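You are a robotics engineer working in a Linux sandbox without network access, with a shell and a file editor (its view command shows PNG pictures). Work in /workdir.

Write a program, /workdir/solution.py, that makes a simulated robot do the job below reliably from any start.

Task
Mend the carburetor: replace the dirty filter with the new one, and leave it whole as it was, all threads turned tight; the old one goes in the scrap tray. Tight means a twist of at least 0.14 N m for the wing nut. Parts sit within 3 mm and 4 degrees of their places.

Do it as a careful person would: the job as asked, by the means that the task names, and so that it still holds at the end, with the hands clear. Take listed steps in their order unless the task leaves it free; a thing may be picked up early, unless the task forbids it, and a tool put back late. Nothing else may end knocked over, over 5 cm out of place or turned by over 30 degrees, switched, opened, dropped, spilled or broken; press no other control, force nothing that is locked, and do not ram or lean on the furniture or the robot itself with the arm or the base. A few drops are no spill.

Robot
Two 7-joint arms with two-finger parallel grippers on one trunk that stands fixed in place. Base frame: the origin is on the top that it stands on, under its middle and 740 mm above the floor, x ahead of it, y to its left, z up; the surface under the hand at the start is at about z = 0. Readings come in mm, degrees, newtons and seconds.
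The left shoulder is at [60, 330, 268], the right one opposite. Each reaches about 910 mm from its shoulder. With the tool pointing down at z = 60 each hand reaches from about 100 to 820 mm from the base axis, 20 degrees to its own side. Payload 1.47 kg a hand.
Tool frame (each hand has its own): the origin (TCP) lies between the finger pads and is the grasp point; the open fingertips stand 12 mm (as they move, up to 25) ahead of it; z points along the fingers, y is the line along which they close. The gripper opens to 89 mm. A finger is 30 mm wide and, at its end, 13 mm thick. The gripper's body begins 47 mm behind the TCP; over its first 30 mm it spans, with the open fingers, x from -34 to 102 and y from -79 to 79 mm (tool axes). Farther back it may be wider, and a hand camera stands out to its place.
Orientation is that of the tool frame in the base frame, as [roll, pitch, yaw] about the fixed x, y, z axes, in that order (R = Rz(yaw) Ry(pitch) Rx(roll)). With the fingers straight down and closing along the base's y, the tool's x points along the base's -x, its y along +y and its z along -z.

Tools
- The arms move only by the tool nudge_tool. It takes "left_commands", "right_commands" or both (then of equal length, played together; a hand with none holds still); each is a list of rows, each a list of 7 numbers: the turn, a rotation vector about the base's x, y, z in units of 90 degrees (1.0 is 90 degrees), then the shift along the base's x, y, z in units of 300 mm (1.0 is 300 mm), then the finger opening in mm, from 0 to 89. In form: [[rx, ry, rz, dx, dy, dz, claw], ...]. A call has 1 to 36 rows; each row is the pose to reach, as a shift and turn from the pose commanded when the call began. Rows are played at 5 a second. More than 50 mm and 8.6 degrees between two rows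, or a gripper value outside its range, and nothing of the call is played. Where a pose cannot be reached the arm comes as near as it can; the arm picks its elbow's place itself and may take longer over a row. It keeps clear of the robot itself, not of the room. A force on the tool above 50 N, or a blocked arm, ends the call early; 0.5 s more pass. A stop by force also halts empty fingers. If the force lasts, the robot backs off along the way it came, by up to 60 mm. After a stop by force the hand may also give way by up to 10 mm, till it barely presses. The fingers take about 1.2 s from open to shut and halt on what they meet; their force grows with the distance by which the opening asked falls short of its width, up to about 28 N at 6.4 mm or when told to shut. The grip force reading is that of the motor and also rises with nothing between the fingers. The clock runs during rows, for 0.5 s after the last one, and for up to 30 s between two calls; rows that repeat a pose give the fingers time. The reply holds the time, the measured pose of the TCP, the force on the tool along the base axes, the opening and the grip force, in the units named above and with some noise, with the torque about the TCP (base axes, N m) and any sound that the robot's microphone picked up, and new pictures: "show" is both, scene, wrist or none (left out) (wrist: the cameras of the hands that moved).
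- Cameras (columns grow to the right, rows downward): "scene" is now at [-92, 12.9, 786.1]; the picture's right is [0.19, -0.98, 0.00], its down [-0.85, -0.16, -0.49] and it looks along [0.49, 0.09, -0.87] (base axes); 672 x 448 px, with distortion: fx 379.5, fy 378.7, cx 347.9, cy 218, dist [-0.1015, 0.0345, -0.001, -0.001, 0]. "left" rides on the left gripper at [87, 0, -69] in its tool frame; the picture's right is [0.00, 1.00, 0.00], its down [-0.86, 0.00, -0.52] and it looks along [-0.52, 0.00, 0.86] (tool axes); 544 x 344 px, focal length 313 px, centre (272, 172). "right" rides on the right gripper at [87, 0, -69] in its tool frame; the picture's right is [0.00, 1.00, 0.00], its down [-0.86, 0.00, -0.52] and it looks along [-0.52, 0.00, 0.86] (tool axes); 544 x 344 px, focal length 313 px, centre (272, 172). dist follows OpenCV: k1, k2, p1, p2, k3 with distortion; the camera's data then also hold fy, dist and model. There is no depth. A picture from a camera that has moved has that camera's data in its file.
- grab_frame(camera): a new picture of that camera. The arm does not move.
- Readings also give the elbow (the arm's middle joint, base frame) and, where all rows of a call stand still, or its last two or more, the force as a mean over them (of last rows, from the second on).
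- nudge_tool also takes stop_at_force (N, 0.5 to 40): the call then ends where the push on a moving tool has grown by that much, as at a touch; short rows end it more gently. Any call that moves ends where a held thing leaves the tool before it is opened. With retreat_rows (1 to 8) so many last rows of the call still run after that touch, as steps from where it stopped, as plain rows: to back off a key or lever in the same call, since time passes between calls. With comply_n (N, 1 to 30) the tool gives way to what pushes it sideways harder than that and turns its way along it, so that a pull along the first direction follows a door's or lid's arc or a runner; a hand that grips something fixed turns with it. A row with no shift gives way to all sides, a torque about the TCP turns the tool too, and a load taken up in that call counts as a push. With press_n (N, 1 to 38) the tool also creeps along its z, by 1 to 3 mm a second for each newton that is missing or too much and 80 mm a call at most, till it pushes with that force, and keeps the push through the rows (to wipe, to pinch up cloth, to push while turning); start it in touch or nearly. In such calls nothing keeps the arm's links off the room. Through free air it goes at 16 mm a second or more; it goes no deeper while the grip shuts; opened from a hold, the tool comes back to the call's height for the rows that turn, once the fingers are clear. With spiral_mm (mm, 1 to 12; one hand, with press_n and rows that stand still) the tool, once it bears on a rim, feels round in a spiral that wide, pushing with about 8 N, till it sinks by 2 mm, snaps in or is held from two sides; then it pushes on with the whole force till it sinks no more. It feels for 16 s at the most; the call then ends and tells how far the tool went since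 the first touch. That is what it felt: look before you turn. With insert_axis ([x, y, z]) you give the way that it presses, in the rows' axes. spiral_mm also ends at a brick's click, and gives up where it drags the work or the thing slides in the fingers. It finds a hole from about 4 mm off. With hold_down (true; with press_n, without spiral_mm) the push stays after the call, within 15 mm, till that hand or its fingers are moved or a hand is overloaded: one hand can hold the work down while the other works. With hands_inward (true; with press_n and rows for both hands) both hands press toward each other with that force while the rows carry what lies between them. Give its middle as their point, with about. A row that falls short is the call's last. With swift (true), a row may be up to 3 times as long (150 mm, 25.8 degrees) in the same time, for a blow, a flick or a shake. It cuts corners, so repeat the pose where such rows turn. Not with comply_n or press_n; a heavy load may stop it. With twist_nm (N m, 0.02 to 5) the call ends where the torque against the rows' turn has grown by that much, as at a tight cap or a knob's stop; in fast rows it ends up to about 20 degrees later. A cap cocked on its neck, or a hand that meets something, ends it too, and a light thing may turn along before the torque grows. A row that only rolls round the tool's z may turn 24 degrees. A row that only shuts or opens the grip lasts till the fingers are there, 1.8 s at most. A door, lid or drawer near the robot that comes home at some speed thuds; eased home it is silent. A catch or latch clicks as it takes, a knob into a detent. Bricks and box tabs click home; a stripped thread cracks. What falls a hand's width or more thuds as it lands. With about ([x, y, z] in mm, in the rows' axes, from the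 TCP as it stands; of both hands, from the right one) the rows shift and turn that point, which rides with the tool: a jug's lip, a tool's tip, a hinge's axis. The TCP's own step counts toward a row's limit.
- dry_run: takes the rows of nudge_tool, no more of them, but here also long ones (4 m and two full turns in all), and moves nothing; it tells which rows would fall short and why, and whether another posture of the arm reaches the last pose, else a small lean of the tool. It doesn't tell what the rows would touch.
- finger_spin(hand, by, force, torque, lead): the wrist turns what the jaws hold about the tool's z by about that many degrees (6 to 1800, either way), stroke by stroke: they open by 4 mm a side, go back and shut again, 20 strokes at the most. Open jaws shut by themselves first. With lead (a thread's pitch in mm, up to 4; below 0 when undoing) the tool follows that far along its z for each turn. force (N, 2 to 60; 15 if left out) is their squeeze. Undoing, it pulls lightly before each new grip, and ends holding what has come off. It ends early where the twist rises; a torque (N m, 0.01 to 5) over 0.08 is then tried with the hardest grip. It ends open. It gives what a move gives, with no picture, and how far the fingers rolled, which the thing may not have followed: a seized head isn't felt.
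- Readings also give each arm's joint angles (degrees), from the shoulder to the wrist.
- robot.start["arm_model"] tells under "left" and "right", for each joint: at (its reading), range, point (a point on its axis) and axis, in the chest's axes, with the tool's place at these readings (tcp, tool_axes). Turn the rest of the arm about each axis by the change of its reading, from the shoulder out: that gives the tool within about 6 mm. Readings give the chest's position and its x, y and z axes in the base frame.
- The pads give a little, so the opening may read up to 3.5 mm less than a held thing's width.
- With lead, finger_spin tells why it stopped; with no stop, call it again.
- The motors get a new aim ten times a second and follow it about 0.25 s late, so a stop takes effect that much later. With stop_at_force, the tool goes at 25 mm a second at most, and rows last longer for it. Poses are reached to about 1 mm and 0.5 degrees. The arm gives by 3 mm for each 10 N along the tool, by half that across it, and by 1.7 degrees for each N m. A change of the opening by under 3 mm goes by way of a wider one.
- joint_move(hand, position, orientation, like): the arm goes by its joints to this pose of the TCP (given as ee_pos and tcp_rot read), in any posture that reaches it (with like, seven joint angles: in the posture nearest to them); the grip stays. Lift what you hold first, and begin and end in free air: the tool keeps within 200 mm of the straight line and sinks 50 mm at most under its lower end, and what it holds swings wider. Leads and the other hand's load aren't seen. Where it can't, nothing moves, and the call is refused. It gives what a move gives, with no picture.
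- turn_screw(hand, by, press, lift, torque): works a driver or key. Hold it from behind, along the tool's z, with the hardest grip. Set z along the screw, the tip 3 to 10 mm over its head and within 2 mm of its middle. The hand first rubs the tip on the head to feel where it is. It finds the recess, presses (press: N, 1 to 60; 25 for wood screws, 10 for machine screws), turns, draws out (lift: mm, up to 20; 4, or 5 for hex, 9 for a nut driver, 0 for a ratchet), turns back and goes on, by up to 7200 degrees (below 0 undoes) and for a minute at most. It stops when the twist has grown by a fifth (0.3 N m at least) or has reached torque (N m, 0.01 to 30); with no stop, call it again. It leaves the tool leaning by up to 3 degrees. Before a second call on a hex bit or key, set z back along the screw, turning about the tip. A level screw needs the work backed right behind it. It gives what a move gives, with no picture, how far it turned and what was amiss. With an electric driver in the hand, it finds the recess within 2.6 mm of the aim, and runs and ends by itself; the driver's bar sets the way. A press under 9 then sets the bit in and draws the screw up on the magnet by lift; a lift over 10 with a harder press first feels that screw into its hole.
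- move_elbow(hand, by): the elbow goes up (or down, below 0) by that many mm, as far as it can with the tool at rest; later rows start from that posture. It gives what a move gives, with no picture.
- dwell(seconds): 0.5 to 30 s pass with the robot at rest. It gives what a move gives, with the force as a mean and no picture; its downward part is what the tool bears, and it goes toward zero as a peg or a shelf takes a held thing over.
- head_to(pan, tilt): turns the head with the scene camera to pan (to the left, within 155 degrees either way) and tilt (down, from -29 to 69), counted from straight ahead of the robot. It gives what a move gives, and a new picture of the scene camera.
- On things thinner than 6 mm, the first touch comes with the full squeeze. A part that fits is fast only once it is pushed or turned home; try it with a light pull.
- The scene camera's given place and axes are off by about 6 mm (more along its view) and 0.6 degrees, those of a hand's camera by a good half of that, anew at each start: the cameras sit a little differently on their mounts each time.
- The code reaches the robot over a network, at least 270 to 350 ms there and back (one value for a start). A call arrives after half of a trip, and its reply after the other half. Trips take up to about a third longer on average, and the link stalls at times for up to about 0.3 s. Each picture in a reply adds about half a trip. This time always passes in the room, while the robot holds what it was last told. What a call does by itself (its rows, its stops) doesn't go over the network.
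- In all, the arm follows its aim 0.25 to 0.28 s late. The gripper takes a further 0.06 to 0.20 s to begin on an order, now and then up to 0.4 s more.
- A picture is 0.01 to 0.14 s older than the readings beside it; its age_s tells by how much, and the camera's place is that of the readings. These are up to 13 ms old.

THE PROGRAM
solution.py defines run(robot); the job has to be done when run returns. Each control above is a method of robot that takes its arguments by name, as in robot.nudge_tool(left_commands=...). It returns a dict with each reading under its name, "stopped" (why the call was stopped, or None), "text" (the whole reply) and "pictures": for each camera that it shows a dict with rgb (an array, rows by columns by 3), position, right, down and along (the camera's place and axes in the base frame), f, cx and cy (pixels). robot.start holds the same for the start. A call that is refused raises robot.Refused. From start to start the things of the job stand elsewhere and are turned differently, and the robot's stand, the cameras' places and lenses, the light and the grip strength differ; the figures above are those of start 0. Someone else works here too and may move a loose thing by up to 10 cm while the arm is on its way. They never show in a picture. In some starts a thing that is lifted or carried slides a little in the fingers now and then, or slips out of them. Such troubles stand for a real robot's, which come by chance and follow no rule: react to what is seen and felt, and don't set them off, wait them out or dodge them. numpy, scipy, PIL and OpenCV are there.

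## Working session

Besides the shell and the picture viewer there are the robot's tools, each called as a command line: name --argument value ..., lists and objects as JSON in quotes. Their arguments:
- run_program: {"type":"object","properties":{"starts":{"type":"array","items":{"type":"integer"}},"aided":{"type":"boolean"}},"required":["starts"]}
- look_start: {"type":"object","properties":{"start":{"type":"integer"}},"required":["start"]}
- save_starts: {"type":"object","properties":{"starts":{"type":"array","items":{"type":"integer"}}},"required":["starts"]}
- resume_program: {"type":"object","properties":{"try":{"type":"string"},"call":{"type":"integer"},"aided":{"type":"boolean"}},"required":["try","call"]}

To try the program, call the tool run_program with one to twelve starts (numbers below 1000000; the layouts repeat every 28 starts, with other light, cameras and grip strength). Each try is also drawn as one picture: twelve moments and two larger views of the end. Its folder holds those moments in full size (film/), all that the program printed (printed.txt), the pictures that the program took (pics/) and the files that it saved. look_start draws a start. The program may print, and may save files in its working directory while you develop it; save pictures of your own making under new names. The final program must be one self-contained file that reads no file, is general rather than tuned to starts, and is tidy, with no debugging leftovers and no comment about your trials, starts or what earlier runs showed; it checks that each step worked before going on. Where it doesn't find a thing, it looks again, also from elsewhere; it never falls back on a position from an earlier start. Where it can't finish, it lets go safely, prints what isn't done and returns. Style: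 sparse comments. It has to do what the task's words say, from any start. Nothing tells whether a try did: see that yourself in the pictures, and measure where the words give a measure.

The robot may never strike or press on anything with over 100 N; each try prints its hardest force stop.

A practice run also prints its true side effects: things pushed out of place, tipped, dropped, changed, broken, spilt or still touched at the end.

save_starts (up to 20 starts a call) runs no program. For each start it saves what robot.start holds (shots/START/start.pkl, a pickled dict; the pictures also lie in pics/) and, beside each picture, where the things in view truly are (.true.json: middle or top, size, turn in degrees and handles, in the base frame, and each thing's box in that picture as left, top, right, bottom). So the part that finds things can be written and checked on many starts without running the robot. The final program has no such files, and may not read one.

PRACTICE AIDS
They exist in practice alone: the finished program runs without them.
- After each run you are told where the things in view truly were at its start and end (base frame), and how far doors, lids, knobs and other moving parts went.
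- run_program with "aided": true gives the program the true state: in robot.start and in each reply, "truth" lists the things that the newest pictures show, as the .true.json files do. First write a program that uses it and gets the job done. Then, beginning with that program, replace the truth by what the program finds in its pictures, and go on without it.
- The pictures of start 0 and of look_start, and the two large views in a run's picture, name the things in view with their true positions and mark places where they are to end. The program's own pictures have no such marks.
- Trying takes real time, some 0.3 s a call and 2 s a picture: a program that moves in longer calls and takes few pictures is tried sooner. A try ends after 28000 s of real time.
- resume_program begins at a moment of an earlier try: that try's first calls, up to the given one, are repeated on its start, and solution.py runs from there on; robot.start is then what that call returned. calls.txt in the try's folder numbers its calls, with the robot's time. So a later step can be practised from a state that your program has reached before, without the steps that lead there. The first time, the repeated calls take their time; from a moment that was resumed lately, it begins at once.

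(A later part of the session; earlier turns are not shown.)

```bash
cd /workdir; p(){ echo "== $1"; sed -n "$2p" runs/020_start$1/printed.txt | cut -c1-230; }; p 5 140,156;  p 5 262,330; p 8 140,175
```

```text
== 5
settle True scrap tray [276.3 309.4  -0. ] yaw 90 tilt 0.0 e0.99 c1.00 s1.00 TRUE err [-3.7 -0.6 -0. ]
find  scrap tray [276.3 309.4  -0. ] yaw 90 tilt 0.0 e0.99 c1.00 s1.00 TRUE err [-3.7 -0.6 -0. ]
  . l nudge 9  [279.5, 34.8, 260.3] a165 l0 w 79.8 F [0.  0.8 0.4] Mz -0.01 j3 19 j7 32 el -2 t 236.0
  pic 17 left
  search dirty filter [299.5  30.5  98. ] t0 e0.85 c1.00 s0.80 sc0.30 | [261.6  32.6   0. ] t0 e0.53 c1.00 s1.00 sc0.20 | [270.4  51.    0. ] t0 e0.54 c0.99 s1.00 sc0.19 0.2s
settle True dirty filter [299.   29.9  96.1] yaw -0 tilt 4.2 e0.90 c1.00 s0.80 TRUE [300.0, 30.0, 123.0] yaw 90.0 tilt 0 err [ 0.9 -0.1 -2. ]
find  dirty filter [299.   29.9  96.1] yaw -0 tilt 4.2 e0.90 c1.00 s0.80 TRUE [300.0, 30.0, 123.0] yaw 90.0 tilt 0 err [ 0.9 -0.1 -2. ]
  . l nudge 10  [374.3, 46.9, 260.3] a105 l4 w 52.0 F [ 0.9 -0.4 -0.1] Mz 0.04 j3 6 j7 -36 el 67 t 239.8
  . l nudge 3  [372.4, 50.2, 189.7] a105 l4 w 52.0 F [ 0.1 -0.1  0.1] Mz -0.01 j3 7 j7 -36 el 79 t 241.2
  pic 18 left
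track RAISED Slipped('the dirty filter is no longer there')
Trying again: the dirty filter is no longer there.
  . l nudge 2  [372.4, 50.2, 189.8] a105 l4 w 74.2 F [-0.   0.1 -0.1] Mz -0.01 j3 7 j7 -36 el 79 t 243.3
  . l nudge 3  [370.9, 46.0, 258.2] a105 l4 w 74.2 F [ 0.1  0.3 -0.8] Mz -0.02 j3 7 j7 -36 el 67 t 244.7
recover  
  . l nudge 4  [293.7, 52.3, 259.7] a105 l0 w 79.9 F [-0.7 -1.1 -1. ] Mz 0.02 j3 10 j7 -29 el 6 t 246.5
  pic 19 left
== 5
track 0.7 wing nut [ 479.1 -131.5    0. ] yaw -90 tilt 0.0 e0.85 c1.00 s1.00 TRUE [479.0, -132.0, 10.0] yaw -91.0 tilt 0 err [ 0.1  0.5 -0.5]
  . r nudge 2  [477.7, -130.7, 69.0] a-90 l0 w 48.6 F [ 0.2 -0.5  0. ] Mz 0.01 j3 -3 j7 -65 el 163 t 367.4
  . r nudge 10 {'stop_at_force': 6} [479.0, -131.8, 26.5] a-90 l0 w 48.6 F [ 0.1 -0.3  0.5] Mz -0.03 j3 -5 j7 -67 el 189 t 370.2
  . r nudge 2  [479.4, -132.3, 26.7] a-90 l0 w 14.4 F [ 0.1 -0.1  0.3] Mz -0.01 j3 -5 j7 -67 el 189 t 372.2
  . r nudge 4  [478.7, -132.2, 41.5] a-90 l0 w 14.4 F [-0.3  0.6 -0.6] Mz 0.0 j3 -5 j7 -66 el 177 t 373.8
  . r nudge 8  [479.5, -132.9, 260.7] a-90 l0 w 14.4 F [-0.3 -0.1 -0.9] Mz -0.02 j3 -5 j7 -64 el 96 t 376.3
  . r nudge 12  [302.1, 30.0, 261.1] a-4 l0 w 14.4 F [0.2 0.7 0.6] Mz 0.01 j3 10 j7 -121 el 60 t 379.5
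  pic 36 right
check_hold  wing nut [303.8  30.5 231.3] yaw -5 tilt 0.5 e0.78 c1.00 s1.00 TRUE [302.0, 30.0, 244.0] yaw -4.0 tilt 0 err [ 1.7  0.5 -3.2] off [-1.6  0.5 29.8]
  . r nudge 3  [297.7, 28.5, 221.2] a-4 l0 w 14.4 F [-0.7  0.5 -0.3] Mz -0.05 j3 10 j7 -121 el 63 t 381.6
  pic 37 right
check_hold  wing nut [299.2  29.  191.8] yaw -5 tilt 0.4 e0.76 c1.00 s1.00 TRUE [298.0, 28.0, 204.0] yaw -4.0 tilt 0 err [ 1.2  1.  -2.7] off [-1.5  0.5 29.4]
  . r nudge 14 {'stop_at_force': 3} [299.0, 29.7, 209.2] a-4 l0 w 14.4 F [ 2.   1.8 -0.5] Mz 0.03 j3 10 j7 -121 el 69 t 385.3
     >> stopped in row 10 (right hand): the force on the tool changed by as much as was asked; the commanded pose now lies on the row's line, as far along as the tool got
lower -3.2 wing nut [300.6  30.2 179.8] yaw -5 tilt 0.5 e0.76 c1.00 s1.00 TRUE [300.0, 30.0, 191.0] yaw -4.0 tilt 0 err [ 0.5  0.2 -1.7]
  . r nudge 2  [297.3, 29.5, 213.5] a-4 l0 w 14.4 F [0.  0.3 0. ] Mz -0.03 j3 10 j7 -121 el 64 t 386.5
  . r nudge 2  [300.5, 29.6, 213.4] a-4 l0 w 14.4 F [ 0.3 -0.7 -0.3] Mz -0.01 j3 10 j7 -121 el 65 t 387.8
  . r nudge 11 {'stop_at_force': 3} [300.1, 29.6, 211.0] a-4 l0 w 14.4 F [-0.7  0.5  0.5] Mz 0.0 j3 10 j7 -121 el 67 t 389.3
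     >> stopped in row 4 (right hand): the force on the tool changed by as much as was asked; the commanded pose now lies on the row's line, as far along as the tool got
lower 1.8 wing nut [298.5  30.2 184.8] yaw -5 tilt 0.4 e0.76 c1.00 s1.00 TRUE [300.0, 30.0, 193.0] yaw -4.0 tilt 1 err [-1.6  0.3  1.3]
  . r nudge 2  [302.3, 30.1, 214.5] a-4 l0 w 14.4 F [-0.1  0.5 -0.9] Mz -0.02 j3 10 j7 -121 el 66 t 390.5
  . r nudge 11 {'stop_at_force': 3} [300.1, 29.7, 209.4] a-4 l0 w 14.4 F [-1.1  0.9  0.3] Mz 0.0 j3 10 j7 -121 el 69 t 392.3
     >> stopped in row 5 (right hand): the force on the tool changed by as much as was asked; the commanded pose now lies on the row's line, as far along as the tool got
lower -1.6 wing nut [300.3  30.2 181.4] yaw -5 tilt 0.5 e0.76 c1.00 s1.00 TRUE [300.0, 30.0, 191.0] yaw -4.0 tilt 0 err [ 0.2  0.2 -0.1]
  . r nudge 2  [299.9, 29.5, 212.9] a-4 l0 w 14.4 F [ 0.5  0.1 -0.2] Mz 0.0 j3 10 j7 -121 el 71 t 393.5
Trying again: the wing nut does not find the stud.
  . r nudge 3  [299.9, 28.6, 258.8] a-4 l0 w 14.4 F [-0.1 -0.2 -0.3] Mz 0.03 j3 10 j7 -121 el 59 t 394.9
  pic 38 scene
free_spot [ 409.4 -154.8    0. ] wing nut [298.5  29.2 232.4] yaw -5 tilt 0.4 e0.76 c1.00 s1.00 TRUE [299.0, 29.0, 241.0] yaw -4.0 tilt 0 err [-0.6  0.3  0.9]
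  . r nudge 8  [409.2, -156.9, 256.6] a-4 l0 w 14.4 F [-1.1  0.2 -1. ] Mz 0.01 j3 -7 j7 -148 el 34 t 397.9
  pic 39 right
check_hold  wing nut [ 411.6 -156.1  225.2] yaw -4 tilt 0.9 e0.77 c0.99 s1.00 TRUE [409.0, -156.0, 238.0] yaw -4.0 tilt 0 err [ 2.4 -0.  -3.3] off [-2.3  1.  31.4]
  . r nudge 6  [404.6, -155.4, 86.1] a-4 l0 w 14.4 F [-0.1 -0.3 -0.4] Mz 0.0 j3 -7 j7 -149 el 102 t 400.6
  . r nudge 11 {'stop_at_force': 5} [408.1, -155.1, 38.2] a-4 l0 w 14.4 F [-0.6  0.  -0.5] Mz -0.02 j3 -6 j7 -151 el 136 t 403.6
  . r nudge 13 {'stop_at_force': 4} [408.4, -155.0, 34.9] a-4 l0 w 4.8 F [-0.3 -0.1  0.1] Mz 0.0 j3 -6 j7 -151 el 135 t 405.5
     >> stopped in row 5 (right hand): the force on the tool changed by as much as was asked; the commanded pose now lies on the row's line, as far along as the tool got
lower RAISED Slipped('the wing nut slipped out')
  . r nudge 2  [408.5, -154.9, 35.1] a-4 l0 w 47.6 F [0.1 0.  0. ] Mz -0.01 j3 -6 j7 -151 el 135 t 407.3
  . r nudge 8  [404.6, -157.0, 260.5] a-4 l0 w 47.6 F [-0.7 -0.2 -0.7] Mz 0.01 j3 -5 j7 -148 el 29 t 409.7
recover  wing nut [ 410.8 -154.2    3.5] yaw -4 tilt 0.9 e0.77 c0.99 s1.00 TRUE [408.0, -155.0, 10.0] yaw -4.0 tilt 0 err [2.6 0.9 3. ]
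  . r nudge 3  [348.7, -153.8, 261.7] a-0 l0 w 79.6 F [ 0.4  0.  -1.1] Mz 0.04 j3 -2 j7 -147 el -12 t 411.3
  pic 40 right
  search wing nut [ 407. -155.    0.] t0 e0.56 c0.95 s1.00 sc0.13 | [346.3 -32.6   0. ] t0 e0.57 c0.99 s1.00 sc0.12 | [346.3 -32.5   0. ] t0 e0.57 c0.99 s1.00 sc0.12 0.4s
settle False wing nut None yaw -4 tilt 0.9 e0.67 c0.95 s1.00 TRUE [408.0, -155.0, 10.0] yaw -4.0 tilt 0 err [-408.  155.  -10.]
  . r nudge 13  [407.1, -94.6, 259.6] a-90 l0 w 79.6 F [0.3 0.2 0.3] Mz 0.03 j3 11 j7 -58 el 53 t 415.8
  pic 41 right
  search wing nut [ 407.  -154.5    0. ] t0 e0.69 c0.97 s1.00 sc0.17 | [ 407.  -154.5   -0. ] t0 e0.69 c0.97 s1.00 sc0.16 | [358.9 -43.1   7.3] t90 e0.52 c0.87 s1.00 sc0.09 1.0s
settle True wing nut [ 407.3 -155.1   -1.6] yaw 176 tilt 1.6 e0.71 c0.96 s1.00 TRUE [408.0, -155.0, 10.0] yaw -4.0 tilt 0 err [-0.8  0.1 -2.1]
find  wing nut [ 407.3 -155.1   -1.6] yaw 176 tilt 1.6 e0.71 c0.96 s1.00 TRUE [408.0, -155.0, 10.0] yaw -4.0 tilt 0 err [-0.8  0.1 -2.1]
  . r nudge 13  [405.9, -152.7, 260.2] a-4 l2 w 47.6 F [-0.4  0.4  0.3] Mz 0.03 j3 -1 j7 -148 el 32 t 420.7
  . r nudge 7  [407.6, -152.4, 81.8] a-4 l2 w 47.6 F [ 0.4  0.5 -0.5] Mz -0.01 j3 -1 j7 -147 el 103 t 422.9
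  pic 42 right
track 0.8 wing nut [ 408.1 -154.9   -1.6] yaw 176 tilt 1.6 e0.81 c0.96 s1.00 TRUE [408.0, -155.0, 10.0] yaw -4.0 tilt 0 err [-0.   0.3 -2.1]
  . r nudge 2  [408.1, -152.5, 66.5] a-4 l2 w 47.6 F [-1.   0.3  0.3] Mz -0.04 j3 -1 j7 -146 el 116 t 424.7
  . r nudge 10 {'stop_at_force': 6} [407.5, -154.8, 26.5] a-4 l2 w 47.6 F [-0.3 -0.4  0.4] Mz 0.02 j3 -1 j7 -146 el 144 t 427.6
  . r nudge 2  [407.4, -154.7, 26.5] a-4 l2 w 14.3 F [-0.  -0.  -0.1] Mz -0.01 j3 -1 j7 -146 el 144 t 429.6
  . r nudge 4  [407.9, -153.6, 41.5] a-4 l2 w 14.3 F [-0.4 -0.3 -0.4] Mz -0.01 j3 -1 j7 -146 el 134 t 431.2
  . r nudge 8  [407.9, -150.5, 259.9] a-4 l2 w 14.3 F [-0.4 -0.2  0.1] Mz 0.02 j3 0 j7 -148 el 34 t 433.6
  . r nudge 8  [299.9, 30.2, 259.0] a-4 l0 w 14.3 F [ 0.4  0.  -0.9] Mz 0.01 j3 16 j7 -122 el 56 t 436.0
  pic 43 right
check_hold  wing nut [302.7  30.8 229. ] yaw 176 tilt 0.2 e0.74 c1.00 s1.00 TRUE [300.0, 30.0, 242.0] yaw -4.0 tilt 2 err [ 2.7  0.8 -3.5] off [-2.7  0.6 30. ]
  . r nudge 3  [297.3, 28.9, 220.9] a-4 l0 w 14.3 F [ 0.4  0.3 -0.1] Mz 0.0 j3 16 j7 -122 el 62 t 438.2
  pic 44 right
check_hold  wing nut [299.1  29.2 191.7] yaw 177 tilt 0.2 e0.74 c1.00 s1.00 TRUE [298.0, 29.0, 204.0] yaw -4.0 tilt 2 err [ 1.2  0.1 -2.8] off [-1.8  0.2 29.2]
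  . r nudge 14 {'stop_at_force': 3} [298.5, 29.8, 208.9] a-4 l0 w 14.3 F [ 2.   2.8 -0.7] Mz 0.0 j3 17 j7 -122 el 64 t 442.0
     >> stopped in row 11 (right hand): the force on the tool changed by as much as was asked; the commanded pose now lies on the row's line, as far along as the tool got
lower -3.3 wing nut [300.4  30.1 179.7] yaw 176 tilt 0.3 e0.74 c1.00 s1.00 TRUE [300.0, 30.0, 191.0] yaw -4.0 tilt 0 err [ 0.4  0.1 -1.8]
  . r nudge 2  [297.5, 28.2, 212.7] a-4 l0 w 14.3 F [-0.3  0.3  0.1] Mz -0.02 j3 16 j7 -122 el 61 t 443.2
  . r nudge 2  [300.9, 29.7, 212.7] a-4 l0 w 14.3 F [-0.1 -0.3 -0.6] Mz 0.01 j3 16 j7 -122 el 65 t 444.4
== 8
  pic 16 left
  search scrap tray [279. 359.   0.] t0 e0.96 c1.00 s1.00 sc0.37 | [279.2 359.    0. ] t0 e0.96 c1.00 s1.00 sc0.37 | [279.3 358.9   0. ] t0 e0.96 c1.00 s1.00 sc0.37 0.2s
settle True scrap tray [279. 359.   0.] yaw 90 tilt 0.0 e0.96 c1.00 s1.00 TRUE err [-1. -1.  0.]
find  scrap tray [279. 359.   0.] yaw 90 tilt 0.0 e0.96 c1.00 s1.00 TRUE err [-1. -1.  0.]
  . l nudge 10  [285.5, 64.5, 258.7] a225 l0 w 80.4 F [-0.5  0.2  0.4] Mz 0.02 j3 28 j7 82 el -40 t 253.5
  pic 17 left
  search dirty filter [299.9  79.2  98. ] t0 e0.81 c1.00 s0.82 sc0.30 | [298.6  59.    0. ] t0 e0.45 c1.00 s1.00 sc0.18 | [298.6  59.    0. ] t0 e0.45 c1.00 s1.00 sc0.18 0.3s
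settle True dirty filter [299.7  78.7  94.8] yaw -0 tilt 3.1 e0.91 c1.00 s0.82 TRUE [300.0, 80.0, 123.0] yaw 90.0 tilt 0 err [ 0.6 -0.2 -3.2]
find  dirty filter [299.7  78.7  94.8] yaw -0 tilt 3.1 e0.91 c1.00 s0.82 TRUE [300.0, 80.0, 123.0] yaw 90.0 tilt 0 err [ 0.6 -0.2 -3.2]
  . l nudge 9  [369.7, 102.4, 259.5] a285 l3 w 52.2 F [0.1 0.5 0.4] Mz 0.0 j3 30 j7 129 el 1 t 257.4
  . l nudge 3  [369.9, 101.9, 192.3] a285 l3 w 52.2 F [-0.1  0.2  0.1] Mz 0.01 j3 33 j7 129 el 20 t 258.9
  pic 18 left
track 3.3 dirty filter [299.8  75.4  94.8] yaw -0 tilt 3.1 e0.64 c1.00 s0.60 TRUE [300.0, 80.0, 123.0] yaw 90.0 tilt 0 err [ 0.6 -3.5 -3.2]
  . l nudge 2  [369.1, 96.8, 177.5] a285 l3 w 52.2 F [-0.1  1.3  0.4] Mz -0.01 j3 34 j7 130 el 29 t 260.9
  . l nudge 9 {'stop_at_force': 6} [368.6, 94.5, 139.0] a285 l3 w 52.2 F [0.3 0.5 0.4] Mz 0.03 j3 36 j7 132 el 49 t 263.6
  . l nudge 2  [368.9, 94.6, 139.2] a285 l3 w 22.6 F [-0.6  1.3  1.8] Mz -0.19 j3 36 j7 132 el 52 t 265.5
  . l nudge 5  [368.4, 95.0, 154.0] a285 l3 w 22.6 F [-0.7  0.8 -0.7] Mz 0.0 j3 35 j7 131 el 40 t 267.4
  . l nudge 5  [368.2, 93.9, 260.5] a285 l3 w 11.2 F [-0.6  0.3  0.5] Mz 0.0 j3 31 j7 130 el 3 t 269.3
Trying again: the dirty filter slipped out.
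  . l nudge 2  [368.2, 93.9, 260.2] a285 l3 w 48.4 F [ 0.  -0.1 -0.1] Mz 0.02 j3 31 j7 130 el 6 t 271.2
recover  dirty filter [299.4  74.4 216.5] yaw 0 tilt 3.2 e0.64 c1.00 s0.60 TRUE [336.0, 80.0, 129.0] yaw 94.0 tilt 0 err [-35.6  -4.5 112.5]
  . l nudge 9  [311.2, 85.2, 259.4] a225 l0 w 80.5 F [-0.1 -0.4 -0.1] Mz -0.01 j3 25 j7 78 el -38 t 274.1
  pic 19 left
  search dirty filter [335.7  78.4 104.1] t1 e0.83 c1.00 s0.93 sc0.29 | [316.8  36.8  34.2] t38 e0.57 c0.88 s1.00 sc0.22 | [336.1  78.5  98. ] t0 e0.60 c1.00 s0.88 sc0.22 3.7s
settle True dirty filter [335.8  78.4 104. ] yaw 0 tilt 0.6 e0.86 c1.00 s0.90 TRUE [336.0, 80.0, 129.0] yaw 94.0 tilt 0 err [-0.1 -1.4  0. ]
find  dirty filter [335.8  78.4 104. ] yaw 0 tilt 0.6 e0.86 c1.00 s0.90 TRUE [336.0, 80.0, 129.0] yaw 94.0 tilt 0 err [-0.1 -1.4  0. ]
  . l nudge 4  [386.7, 32.0, 259.4] a225 l0 w 52.3 F [-0.3  0.6  0. ] Mz -0.01 j3 30 j7 84 el 60 t 279.8
  . l nudge 3  [383.4, 29.3, 203.8] a225 l0 w 52.3 F [0.2 0.4 0. ] Mz 0.04 j3 30 j7 85 el 76 t 281.2
  pic 20 left
track 0.4 dirty filter [335.4  78.6 104. ] yaw 0 tilt 0.6 e0.69 c1.00 s0.57 TRUE [336.0, 80.0, 129.0] yaw 94.0 tilt 0 err [-0.5 -1.2  0. ]
  . l nudge 2  [384.1, 30.4, 190.3] a225 l0 w 52.3 F [ 0.3  0.3 -0.7] Mz 0.02 j3 31 j7 86 el 80 t 283.3
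  . l nudge 10 {'stop_at_force': 6} [385.3, 31.0, 150.2] a225 l0 w 52.3 F [-0.6 -1.1  0. ] Mz -0.03 j3 31 j7 87 el 101 t 286.2
  . l nudge 2  [385.4, 31.0, 150.4] a225 l0 w 21.6 F [-0.1 -0.   0.1] Mz -0.06 j3 31 j7 87 el 101 t 288.3
  . l nudge 5  [385.6, 31.3, 165.1] a225 l1 w 21.6 F [-0.4  0.  -1.1] Mz -0.01 j3 31 j7 86 el 91 t 290.2
  . l nudge 4  [386.5, 31.1, 258.6] a225 l1 w 21.6 F [ 0.1 -0.1 -1.1] Mz 0.0 j3 29 j7 84 el 66 t 292.0
  . l nudge 10  [339.3, 327.4, 261.3] a240 l0 w 21.6 F [-0.2 -0.2 -1.7] Mz 0.01 j3 2 j7 60 el -87 t 294.8
```

```bash
cd /workdir; ls runs/020_start21/*.pkl; cat dev/pk.py; python dev/pk.py dev/v.png 2 1 runs/020_start21/000_scene.pkl runs/020_start21/010_scene.pkl; for s in 0 2 3 4 5 6 7 8 9 14 26; do echo "== $s"; grep -E "^lower .*wing nut|^check_hold  wing nut" runs/020_start$s/printed.txt | sed -E 's/yaw [-0-9.]+ tilt [0-9.]+ e[0-9.]+ c[0-9.]+ s[0-9.]+//; s/wing nut//' | cut -c1-150; done
```

```text
runs/020_start21/000_scene.pkl
runs/020_start21/001_right.pkl
runs/020_start21/002_right.pkl
runs/020_start21/003_right.pkl
runs/020_start21/004_right.pkl
runs/020_start21/005_scene.pkl
runs/020_start21/006_right.pkl
runs/020_start21/007_right.pkl
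runs/020_start21/008_right.pkl
runs/020_start21/009_right.pkl
runs/020_start21/010_scene.pkl
runs/020_start21/011_scene.pkl
import sys,pickle,cv2,numpy as np
# usage: pk.py out cols scale pkls...
out=sys.argv[1]; cols=int(sys.argv[2]); sc=float(sys.argv[3]); ims=[]
for f in sys.argv[4:]:
    p=pickle.load(open(f,'rb')); im=np.ascontiguousarray(p['rgb'][:,:,::-1])
    im=cv2.resize(im,None,fx=sc,fy=sc,interpolation=cv2.INTER_CUBIC if sc>1 else cv2.INTER_AREA)
    cv2.putText(im,f[-28:]+' '+str(np.round(p.get('p',[0]))),(5,15),0,0.45,(0,255,255),1); ims.append(im)
H=max(i.shape[0] for i in ims);W=max(i.shape[1] for i in ims)
ims=[cv2.copyMakeBorder(i,0,H-i.shape[0],0,W-i.shape[1],0) for i in ims]
while len(ims)%cols: ims.append(np.zeros_like(ims[0]))
cv2.imwrite(out,np.vstack([np.hstack(ims[r:r+cols]) for r in range(0,len(ims),cols)]))
== 0
check_hold   [ 404.8 -250.9  258.9]  TRUE [405.0, -269.0, 13.0] yaw -90.0 tilt 0 err [ -0.2  15.8 255.1] off [19.  -0.   0.2]
check_hold   [305.9  82.  227.6]  TRUE [301.0, 82.0, 242.0] yaw 0.0 tilt 0 err [ 4.8 -0.1 -4.9] off [-5.2 -0.2 32.8]
check_hold   [300.2  81.1 189.5]  TRUE [295.0, 81.0, 203.0] yaw 0.0 tilt 0 err [ 5.1  0.1 -4. ] off [-5.2  0.1 32.4]
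lower -4.2  [300.8  78.9 178.8]  TRUE [296.0, 79.0, 193.0] yaw 0.0 tilt 0 err [ 4.7 -0.1 -4.7]
lower -0.7  [300.7  80.  182.3]  TRUE [300.0, 80.0, 191.0] yaw 0.0 tilt 0 err [ 0.6 -0.   0.8]
== 2
check_hold   [364.1 -77.8 230.9]  TRUE [365.0, -76.0, 243.0] yaw -105.0 tilt 0 err [-0.9 -2.1 -2.6] off [-2.3 -0.  28.3]
lower -2.2  [365.4 -76.1  -2.2]  TRUE [366.0, -74.0, 10.0] yaw -105.0 tilt 0 err [-0.7 -2.4 -2.7]
check_hold   [305.7 129.9 228.9]  TRUE [301.0, 131.0, 243.0] yaw 2.0 tilt 0 err [ 4.6 -1.  -4.6] off [-5.7 -1.1 31.5]
check_hold   [301.3 130.7 189.6]  TRUE [296.0, 131.0, 205.0] yaw 2.0 tilt 0 err [ 5.2 -0.3 -5.9] off [-6.7 -0.7 32.7]
lower -5.3  [300.  130.1 177.7]  TRUE [294.0, 131.0, 193.0] yaw 2.0 tilt 0 err [ 5.9 -0.9 -5.8]
lower 0.6  [300.  129.6 183.6]  TRUE [300.0, 130.0, 193.0] yaw 2.0 tilt 0 err [-0.1 -0.4  0.1]
== 3
check_hold   [ 443.4 -134.3  233. ]  TRUE [443.0, -134.0, 243.0] yaw -90.0 tilt 0 err [ 0.4 -0.4 -0.5] off [ 0.4  0.6 25.5]
lower -0.2  [ 446.1 -135.    -0.2]  TRUE [445.0, -135.0, 10.0] yaw -90.0 tilt 0 err [ 1.1 -0.1 -0.7]
check_hold   [304.9  31.2 225.9]  TRUE [301.0, 32.0, 240.0] yaw -4.0 tilt 0 err [ 4.  -0.8 -4.6] off [-4.9 -0.8 33.3]
check_hold   [299.5  30.2 190.9]  TRUE [296.0, 31.0, 204.0] yaw -4.0 tilt 0 err [ 3.6 -0.8 -3.6] off [-4.4 -0.6 32.5]
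lower -3.8  [299.8  30.1 179.2]  TRUE [297.0, 31.0, 193.0] yaw -4.0 tilt 0 err [ 2.9 -0.9 -4.3]
lower -0.9  [299.   29.3 182.1]  TRUE [300.0, 30.0, 191.0] yaw -4.0 tilt 0 err [-0.9 -0.6  0.6]
== 4
check_hold   [ 470.5 -122.2  229.6]  TRUE [470.0, -118.0, 244.0] yaw -91.0 tilt 0 err [ 0.5 -4.1 -4.9] off [-5.2  0.9 30.7]
lower -4.8  [ 470.5 -115.1   -4.8]  TRUE [470.0, -111.0, 10.0] yaw -91.0 tilt 0 err [ 0.5 -4.1 -5.3]
check_hold   [305.6  28.2 227.3]  TRUE [301.0, 29.0, 242.0] yaw -3.0 tilt 0 err [ 4.6 -0.7 -5.2] off [-5.2 -0.5 32.5]
check_hold   [299.6  29.5 193. ]  TRUE [296.0, 30.0, 207.0] yaw -3.0 tilt 0 err [ 3.7 -0.4 -4.5] off [-4.6  0.  31.3]
lower -3.9  [300.   29.6 179.1]  TRUE [296.0, 30.0, 193.0] yaw -3.0 tilt 0 err [ 4.1 -0.3 -4.4]
lower -0.9  [300.3  29.9 182.1]  TRUE [300.0, 30.0, 191.0] yaw -3.0 tilt 0 err [ 0.4 -0.1  0.6]
== 5
check_hold   [ 482.1 -133.9  228.3]  TRUE [482.0, -131.0, 242.0] yaw -90.0 tilt 0 err [ 0.1 -3.  -4.2] off [-1.8 -0.2 27.9]
check_hold   [303.8  30.5 231.3]  TRUE [302.0, 30.0, 244.0] yaw -4.0 tilt 0 err [ 1.7  0.5 -3.2] off [-1.6  0.5 29.8]
check_hold   [299.2  29.  191.8]  TRUE [298.0, 28.0, 204.0] yaw -4.0 tilt 0 err [ 1.2  1.  -2.7] off [-1.5  0.5 29.4]
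lower -3.2  [300.6  30.2 179.8]  TRUE [300.0, 30.0, 191.0] yaw -4.0 tilt 0 err [ 0.5  0.2 -1.7]
lower 1.8  [298.5  30.2 184.8]  TRUE [300.0, 30.0, 193.0] yaw -4.0 tilt 1 err [-1.6  0.3  1.3]
lower -1.6  [300.3  30.2 181.4]  TRUE [300.0, 30.0, 191.0] yaw -4.0 tilt 0 err [ 0.2  0.2 -0.1]
check_hold   [ 411.6 -156.1  225.2]  TRUE [409.0, -156.0, 238.0] yaw -4.0 tilt 0 err [ 2.4 -0.  -3.3] off [-2.3  1.  31.4]
lower RAISED Slipped('the  slipped out')
check_hold   [302.7  30.8 229. ]  TRUE [300.0, 30.0, 242.0] yaw -4.0 tilt 2 err [ 2.7  0.8 -3.5] off [-2.7  0.6 30. ]
check_hold   [299.1  29.2 191.7]  TRUE [298.0, 29.0, 204.0] yaw -4.0 tilt 2 err [ 1.2  0.1 -2.8] off [-1.8  0.2 29.2]
lower -3.3  [300.4  30.1 179.7]  TRUE [300.0, 30.0, 191.0] yaw -4.0 tilt 0 err [ 0.4  0.1 -1.8]
lower 0.0  [298.8  29.8 183. ]  TRUE [300.0, 30.0, 192.0] yaw -4.0 tilt 0 err [-1.2 -0.2  0.5]
== 6
check_hold   [423.  -50.6 233.8]  TRUE [424.0, -50.0, 244.0] yaw -91.0 tilt 0 err [-1.  -0.6 -0.7] off [-2.8 -0.8 25.6]
lower -0.3  [424.5 -45.3  -0.3]  TRUE [425.0, -45.0, 11.0] yaw -91.0 tilt 0 err [-0.5 -0.3 -1.8]
check_hold   [300.  128.5 228.9]  TRUE [298.0, 129.0, 241.0] yaw 3.0 tilt 0 err [ 2.  -0.5 -2.6] off [-1.5 -0.9 30.7]
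check_hold   [299.1 132.3 190.1]  TRUE [297.0, 133.0, 203.0] yaw 3.0 tilt 0 err [ 2.1 -0.7 -3.4] off [-1.5 -0.7 31. ]
lower -4.1  [301.  129.5 178.8]  TRUE [300.0, 130.0, 191.0] yaw 3.0 tilt 0 err [ 0.9 -0.5 -2.7]
lower 0.9  [299.7 128.8 183.9]  TRUE [303.0, 130.0, 193.0] yaw 3.0 tilt 0 err [-3.3 -1.3  0.4]
== 7
check_hold   [426.3 -43.3 234.7]  TRUE [426.0, -43.0, 244.0] yaw -90.0 tilt 2 err [ 0.3 -0.4  0.2] off [ 1.   0.6 25.3]
lower -0.0  [425.8 -46.4  -0. ]  TRUE [425.0, -47.0, 10.0] yaw -90.0 tilt 1 err [ 0.8  0.5 -0.5]
check_hold   [302.6 127.8 231.4]  TRUE [299.0, 128.0, 244.0] yaw 2.0 tilt 3 err [ 4.2 -0.2 -3.2] off [-1.7 -0.5 27.2]
check_hold   [298.9 130.6 191.4]  TRUE [295.0, 131.0, 203.0] yaw 2.0 tilt 1 err [ 3.8 -0.3 -2.1] off [-0.6 -0.4 26.2]
lower -2.6  [302.6 129.6 180.4]  TRUE [300.0, 130.0, 191.0] yaw 2.0 tilt 0 err [ 2.6 -0.4 -1.1]
lower -0.2  [300.6 129.8 182.8]  TRUE [300.0, 130.0, 191.0] yaw 2.0 tilt 0 err [ 0.6 -0.2  1.3]
== 8
check_hold   [459.2 -70.  232.9]  TRUE [460.0, -69.0, 244.0] yaw -91.0 tilt 0 err [-0.8 -1.  -1.6] off [-0.8 -0.9 28. ]
lower -2.0  [459.2 -69.9  -2. ]  TRUE [460.0, -69.0, 10.0] yaw -91.0 tilt 0 err [-0.8 -0.9 -2.5]
check_hold   [303.8  78.2 225.9]  TRUE [300.0, 79.0, 240.0] yaw -1.0 tilt 0 err [ 3.7 -0.8 -4.6] off [-4.4 -0.6 32.4]
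check_hold   [297.5  79.2 192.1]  TRUE [295.0, 80.0, 205.0] yaw -1.0 tilt 0 err [ 2.4 -0.8 -3.4] off [-3.2 -0.7 30.9]
lower -3.4  [299.4  80.4 179.6]  TRUE [296.0, 81.0, 193.0] yaw -1.0 tilt 0 err [ 3.3 -0.6 -3.9]
lower -1.1  [299.8  79.5 181.9]  TRUE [300.0, 80.0, 191.0] yaw -1.0 tilt 0 err [-0.3 -0.5  0.4]
== 9
check_hold   [363.6 -75.3 232.5]  TRUE [364.0, -74.0, 244.0] yaw -106.0 tilt 0 err [-0.4 -1.4 -2. ] off [-0.7 -0.2 27.4]
lower -2.0  [365.7 -74.6  -2. ]  TRUE [366.0, -73.0, 10.0] yaw -106.0 tilt 0 err [-0.3 -1.7 -2.5]
check_hold   [302.3 129.8 229.6]  TRUE [300.0, 130.0, 243.0] yaw 2.0 tilt 4 err [ 3.  -0.1 -3.9] off [-3.  -0.  30.6]
check_hold   [297.  129.3 190.3]  TRUE [293.0, 130.0, 204.0] yaw 3.0 tilt 1 err [ 4.1 -0.7 -4.2] off [-2.5 -0.5 30.8]
lower -3.9  [299.6 129.1 179. ]  TRUE [296.0, 130.0, 193.0] yaw 3.0 tilt 1 err [ 3.7 -0.9 -4.5]
lower -1.3  [299.4 129.6 181.7]  TRUE [300.0, 130.0, 191.0] yaw 3.0 tilt 0 err [-0.6 -0.4  0.2]
lower 0.1  [298.2 129.5 183.1]  TRUE [300.0, 130.0, 191.0] yaw 3.0 tilt 0 err [-1.8 -0.5  1.6]
== 14
check_hold   [ 410.1 -157.   234.4]  TRUE [410.0, -158.0, 244.0] yaw -92.0 tilt 0 err [ 0.1  1.  -0.1] off [ 0.1  0.4 26.6]
lower -0.5  [ 410.9 -154.7   -0.5]  TRUE [410.0, -155.0, 10.0] yaw -91.0 tilt 0 err [ 0.9  0.3 -1. ]
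check_hold   [305.4  32.3 227.8]  TRUE [301.0, 32.0, 242.0] yaw -4.0 tilt 0 err [ 4.4  0.3 -4.7] off [-7.   0.8 32.1]
check_hold   [298.7  30.8 191.5]  TRUE [295.0, 30.0, 205.0] yaw -4.0 tilt 0 err [ 3.8  0.8 -4. ] off [-6.1  0.6 31.6]
lower -4.0  [300.   31.4 179. ]  TRUE [297.0, 31.0, 193.0] yaw -4.0 tilt 0 err [ 3.1  0.4 -4.5]
lower -0.9  [300.3  30.6 182.1]  TRUE [300.0, 30.0, 191.0] yaw -4.0 tilt 0 err [0.3 0.5 0.6]
== 26
check_hold   [ 381.7 -169.   231.7]  TRUE [381.0, -168.0, 243.0] yaw -105.0 tilt 0 err [ 0.6 -1.1 -1.8] off [ 0.   0.4 27.5]
lower -1.5  [ 380.9 -170.7   -1.5]  TRUE [381.0, -170.0, 10.0] yaw -105.0 tilt 0 err [-0.2 -0.9 -2. ]
check_hold   [305.5  29.9 228.4]  TRUE [301.0, 31.0, 242.0] yaw -4.0 tilt 0 err [ 4.5 -1.1 -4.1] off [-5.7 -0.6 32. ]
check_hold   [300.5  30.8 192.4]  TRUE [296.0, 32.0, 206.0] yaw -4.0 tilt 0 err [ 4.6 -1.2 -4.1] off [-5.1 -0.6 31.7]
lower -4.3  [301.6  30.  178.7]  TRUE [297.0, 31.0, 193.0] yaw -4.0 tilt 0 err [ 4.7 -1.  -4.8]
lower -0.8  [300.7  29.5 182.2]  TRUE [300.0, 30.0, 191.0] yaw -4.0 tilt 0 err [ 0.7 -0.5  0.7]
```

View /workdir/dev/v.png

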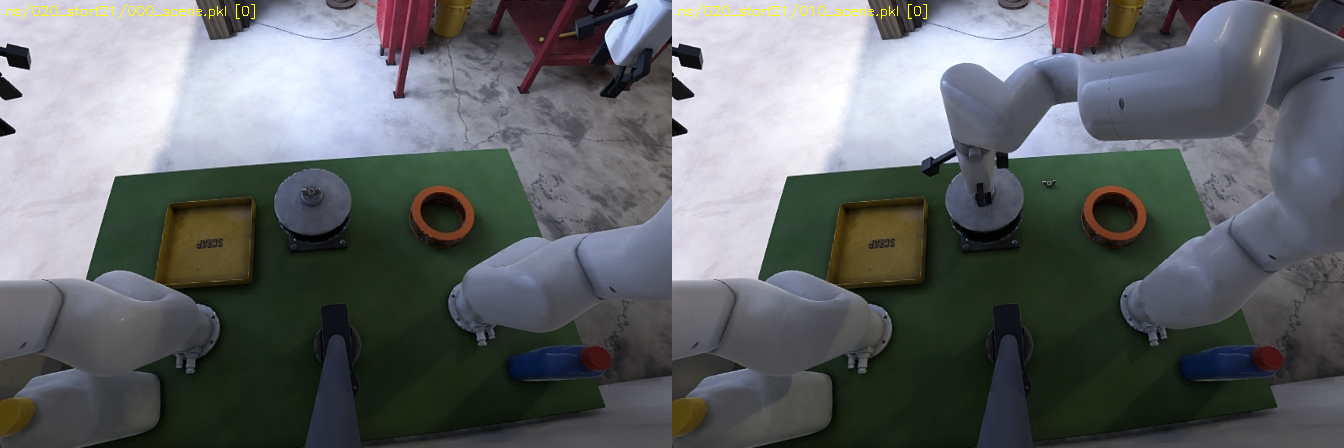

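```bash
cd /workdir; python dev/pk.py dev/v.png 2 1.3 runs/020_start5/035_right.pkl runs/020_start5/037_right.pkl; cat dev/kin.py | head -70; cat runs/020_start5/calls.txt | sed -n 55,75p | cut -c1-160
```

```text
import pickle, numpy as np, math, sys
sys.path.insert(0,'/workdir/dev')
from core import *
np.set_printoptions(precision=0, suppress=True, linewidth=200)
M = pickle.load(open('/workdir/shots/1/start.pkl','rb'))['arm_model']['right']
P, A, Q0 = np.array(M['point'])+[0,0,268], np.array(M['axis']), np.array(M['at'])
def fk(q):
    R, t = np.eye(3), np.zeros(3); pts, axs = [], []
    for i in range(7):
        p, a = R @ P[i] + t, R @ A[i]; pts.append(p); axs.append(a)
        T = turned(a * (q[i] - Q0[i])); R = T @ R; t = T @ (t - p) + p
    return R @ (np.array(M['tcp'])+[0,0,268]) + t, R @ np.array(M['tool_axes']).T, np.array(pts), np.array(axs)
def step(q, pos, axes, n=6):
    for _ in range(n):
        p, R, pts, axs = fk(q)
        J = np.vstack([np.cross(axs, p - pts).T * math.pi / 180, axs.T])
        q = q + np.linalg.pinv(J) @ np.r_[pos - p, rotvec(axes @ R.T)]
    return q
SH = np.array([60., -330, 0])
def path(q, a, ya, b, yb):
    ra, rb = a * FLAT - SH, b * FLAT - SH; low = 1e9
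    for f in np.linspace(0, 1, 25):
        p = SH + (norm(ra) + f * (norm(rb) - norm(ra))) * unit(heading(ra) + f * (heading(rb) - heading(ra))) + (a[2] + f * (b[2] - a[2])) * UP
        q = step(q, p, attitude(ya + f * (yb - ya), NONE), 2); low = min(low, fk(q)[2][3][0])
    return q, low
park = SH + 410 * unit(-35) + 380 * UP
if __name__ == '__main__':
    q = step(np.array([-35, -10, 0, 105, 0, 90, -110.]), park, attitude(-105, NONE)); print(q, fk(q)[2][3])
    q1, low = path(q, park, -105, np.array([285, -174, 259.]), -120); print('obs j3 32 el -131', q1, fk(q1)[2][3], low)
    q1, low = path(q, park, -105, np.array([294, 32, 307.]), 1); print('obs j3 40 el 28', q1, fk(q1)[2][3], low)
    for sw in (0, 30, 50, 70):
        q = step(np.array([-35 + sw, -10, -sw, 105, 0, 90, -110.]), park, attitude(-105, NONE)); print('sw', sw, q, fk(q)[2][3])
        for r in (220, 250, 280, 310):
            out = []
            for h in (0, 15, 30, 45, 60, 70):
                for dy in (-90, 90):
                    q1, low = path(q, park, -105, SH + r * unit(h) + 260 * UP, h - 180 + dy); out.append(low)
            print('   r', r, np.array(out))
55 128.2 s nudge_tool
56 130.2 s nudge_tool
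57 133.0 s nudge_tool
58 134.5 s nudge_tool
59 135.7 s nudge_tool
60 137.9 s nudge_tool
61 140.8 s nudge_tool
62 142.8 s nudge_tool
63 145.6 s nudge_tool
64 147.2 s nudge_tool
65 148.5 s nudge_tool
66 150.7 s nudge_tool
67 153.5 s nudge_tool
68 155.5 s nudge_tool
69 158.3 s nudge_tool
70 160.9 s nudge_tool
71 161.2 s grab_frame
72 162.9 s nudge_tool
73 165.3 s nudge_tool
74 165.6 s grab_frame
75 168.3 s nudge_tool
```

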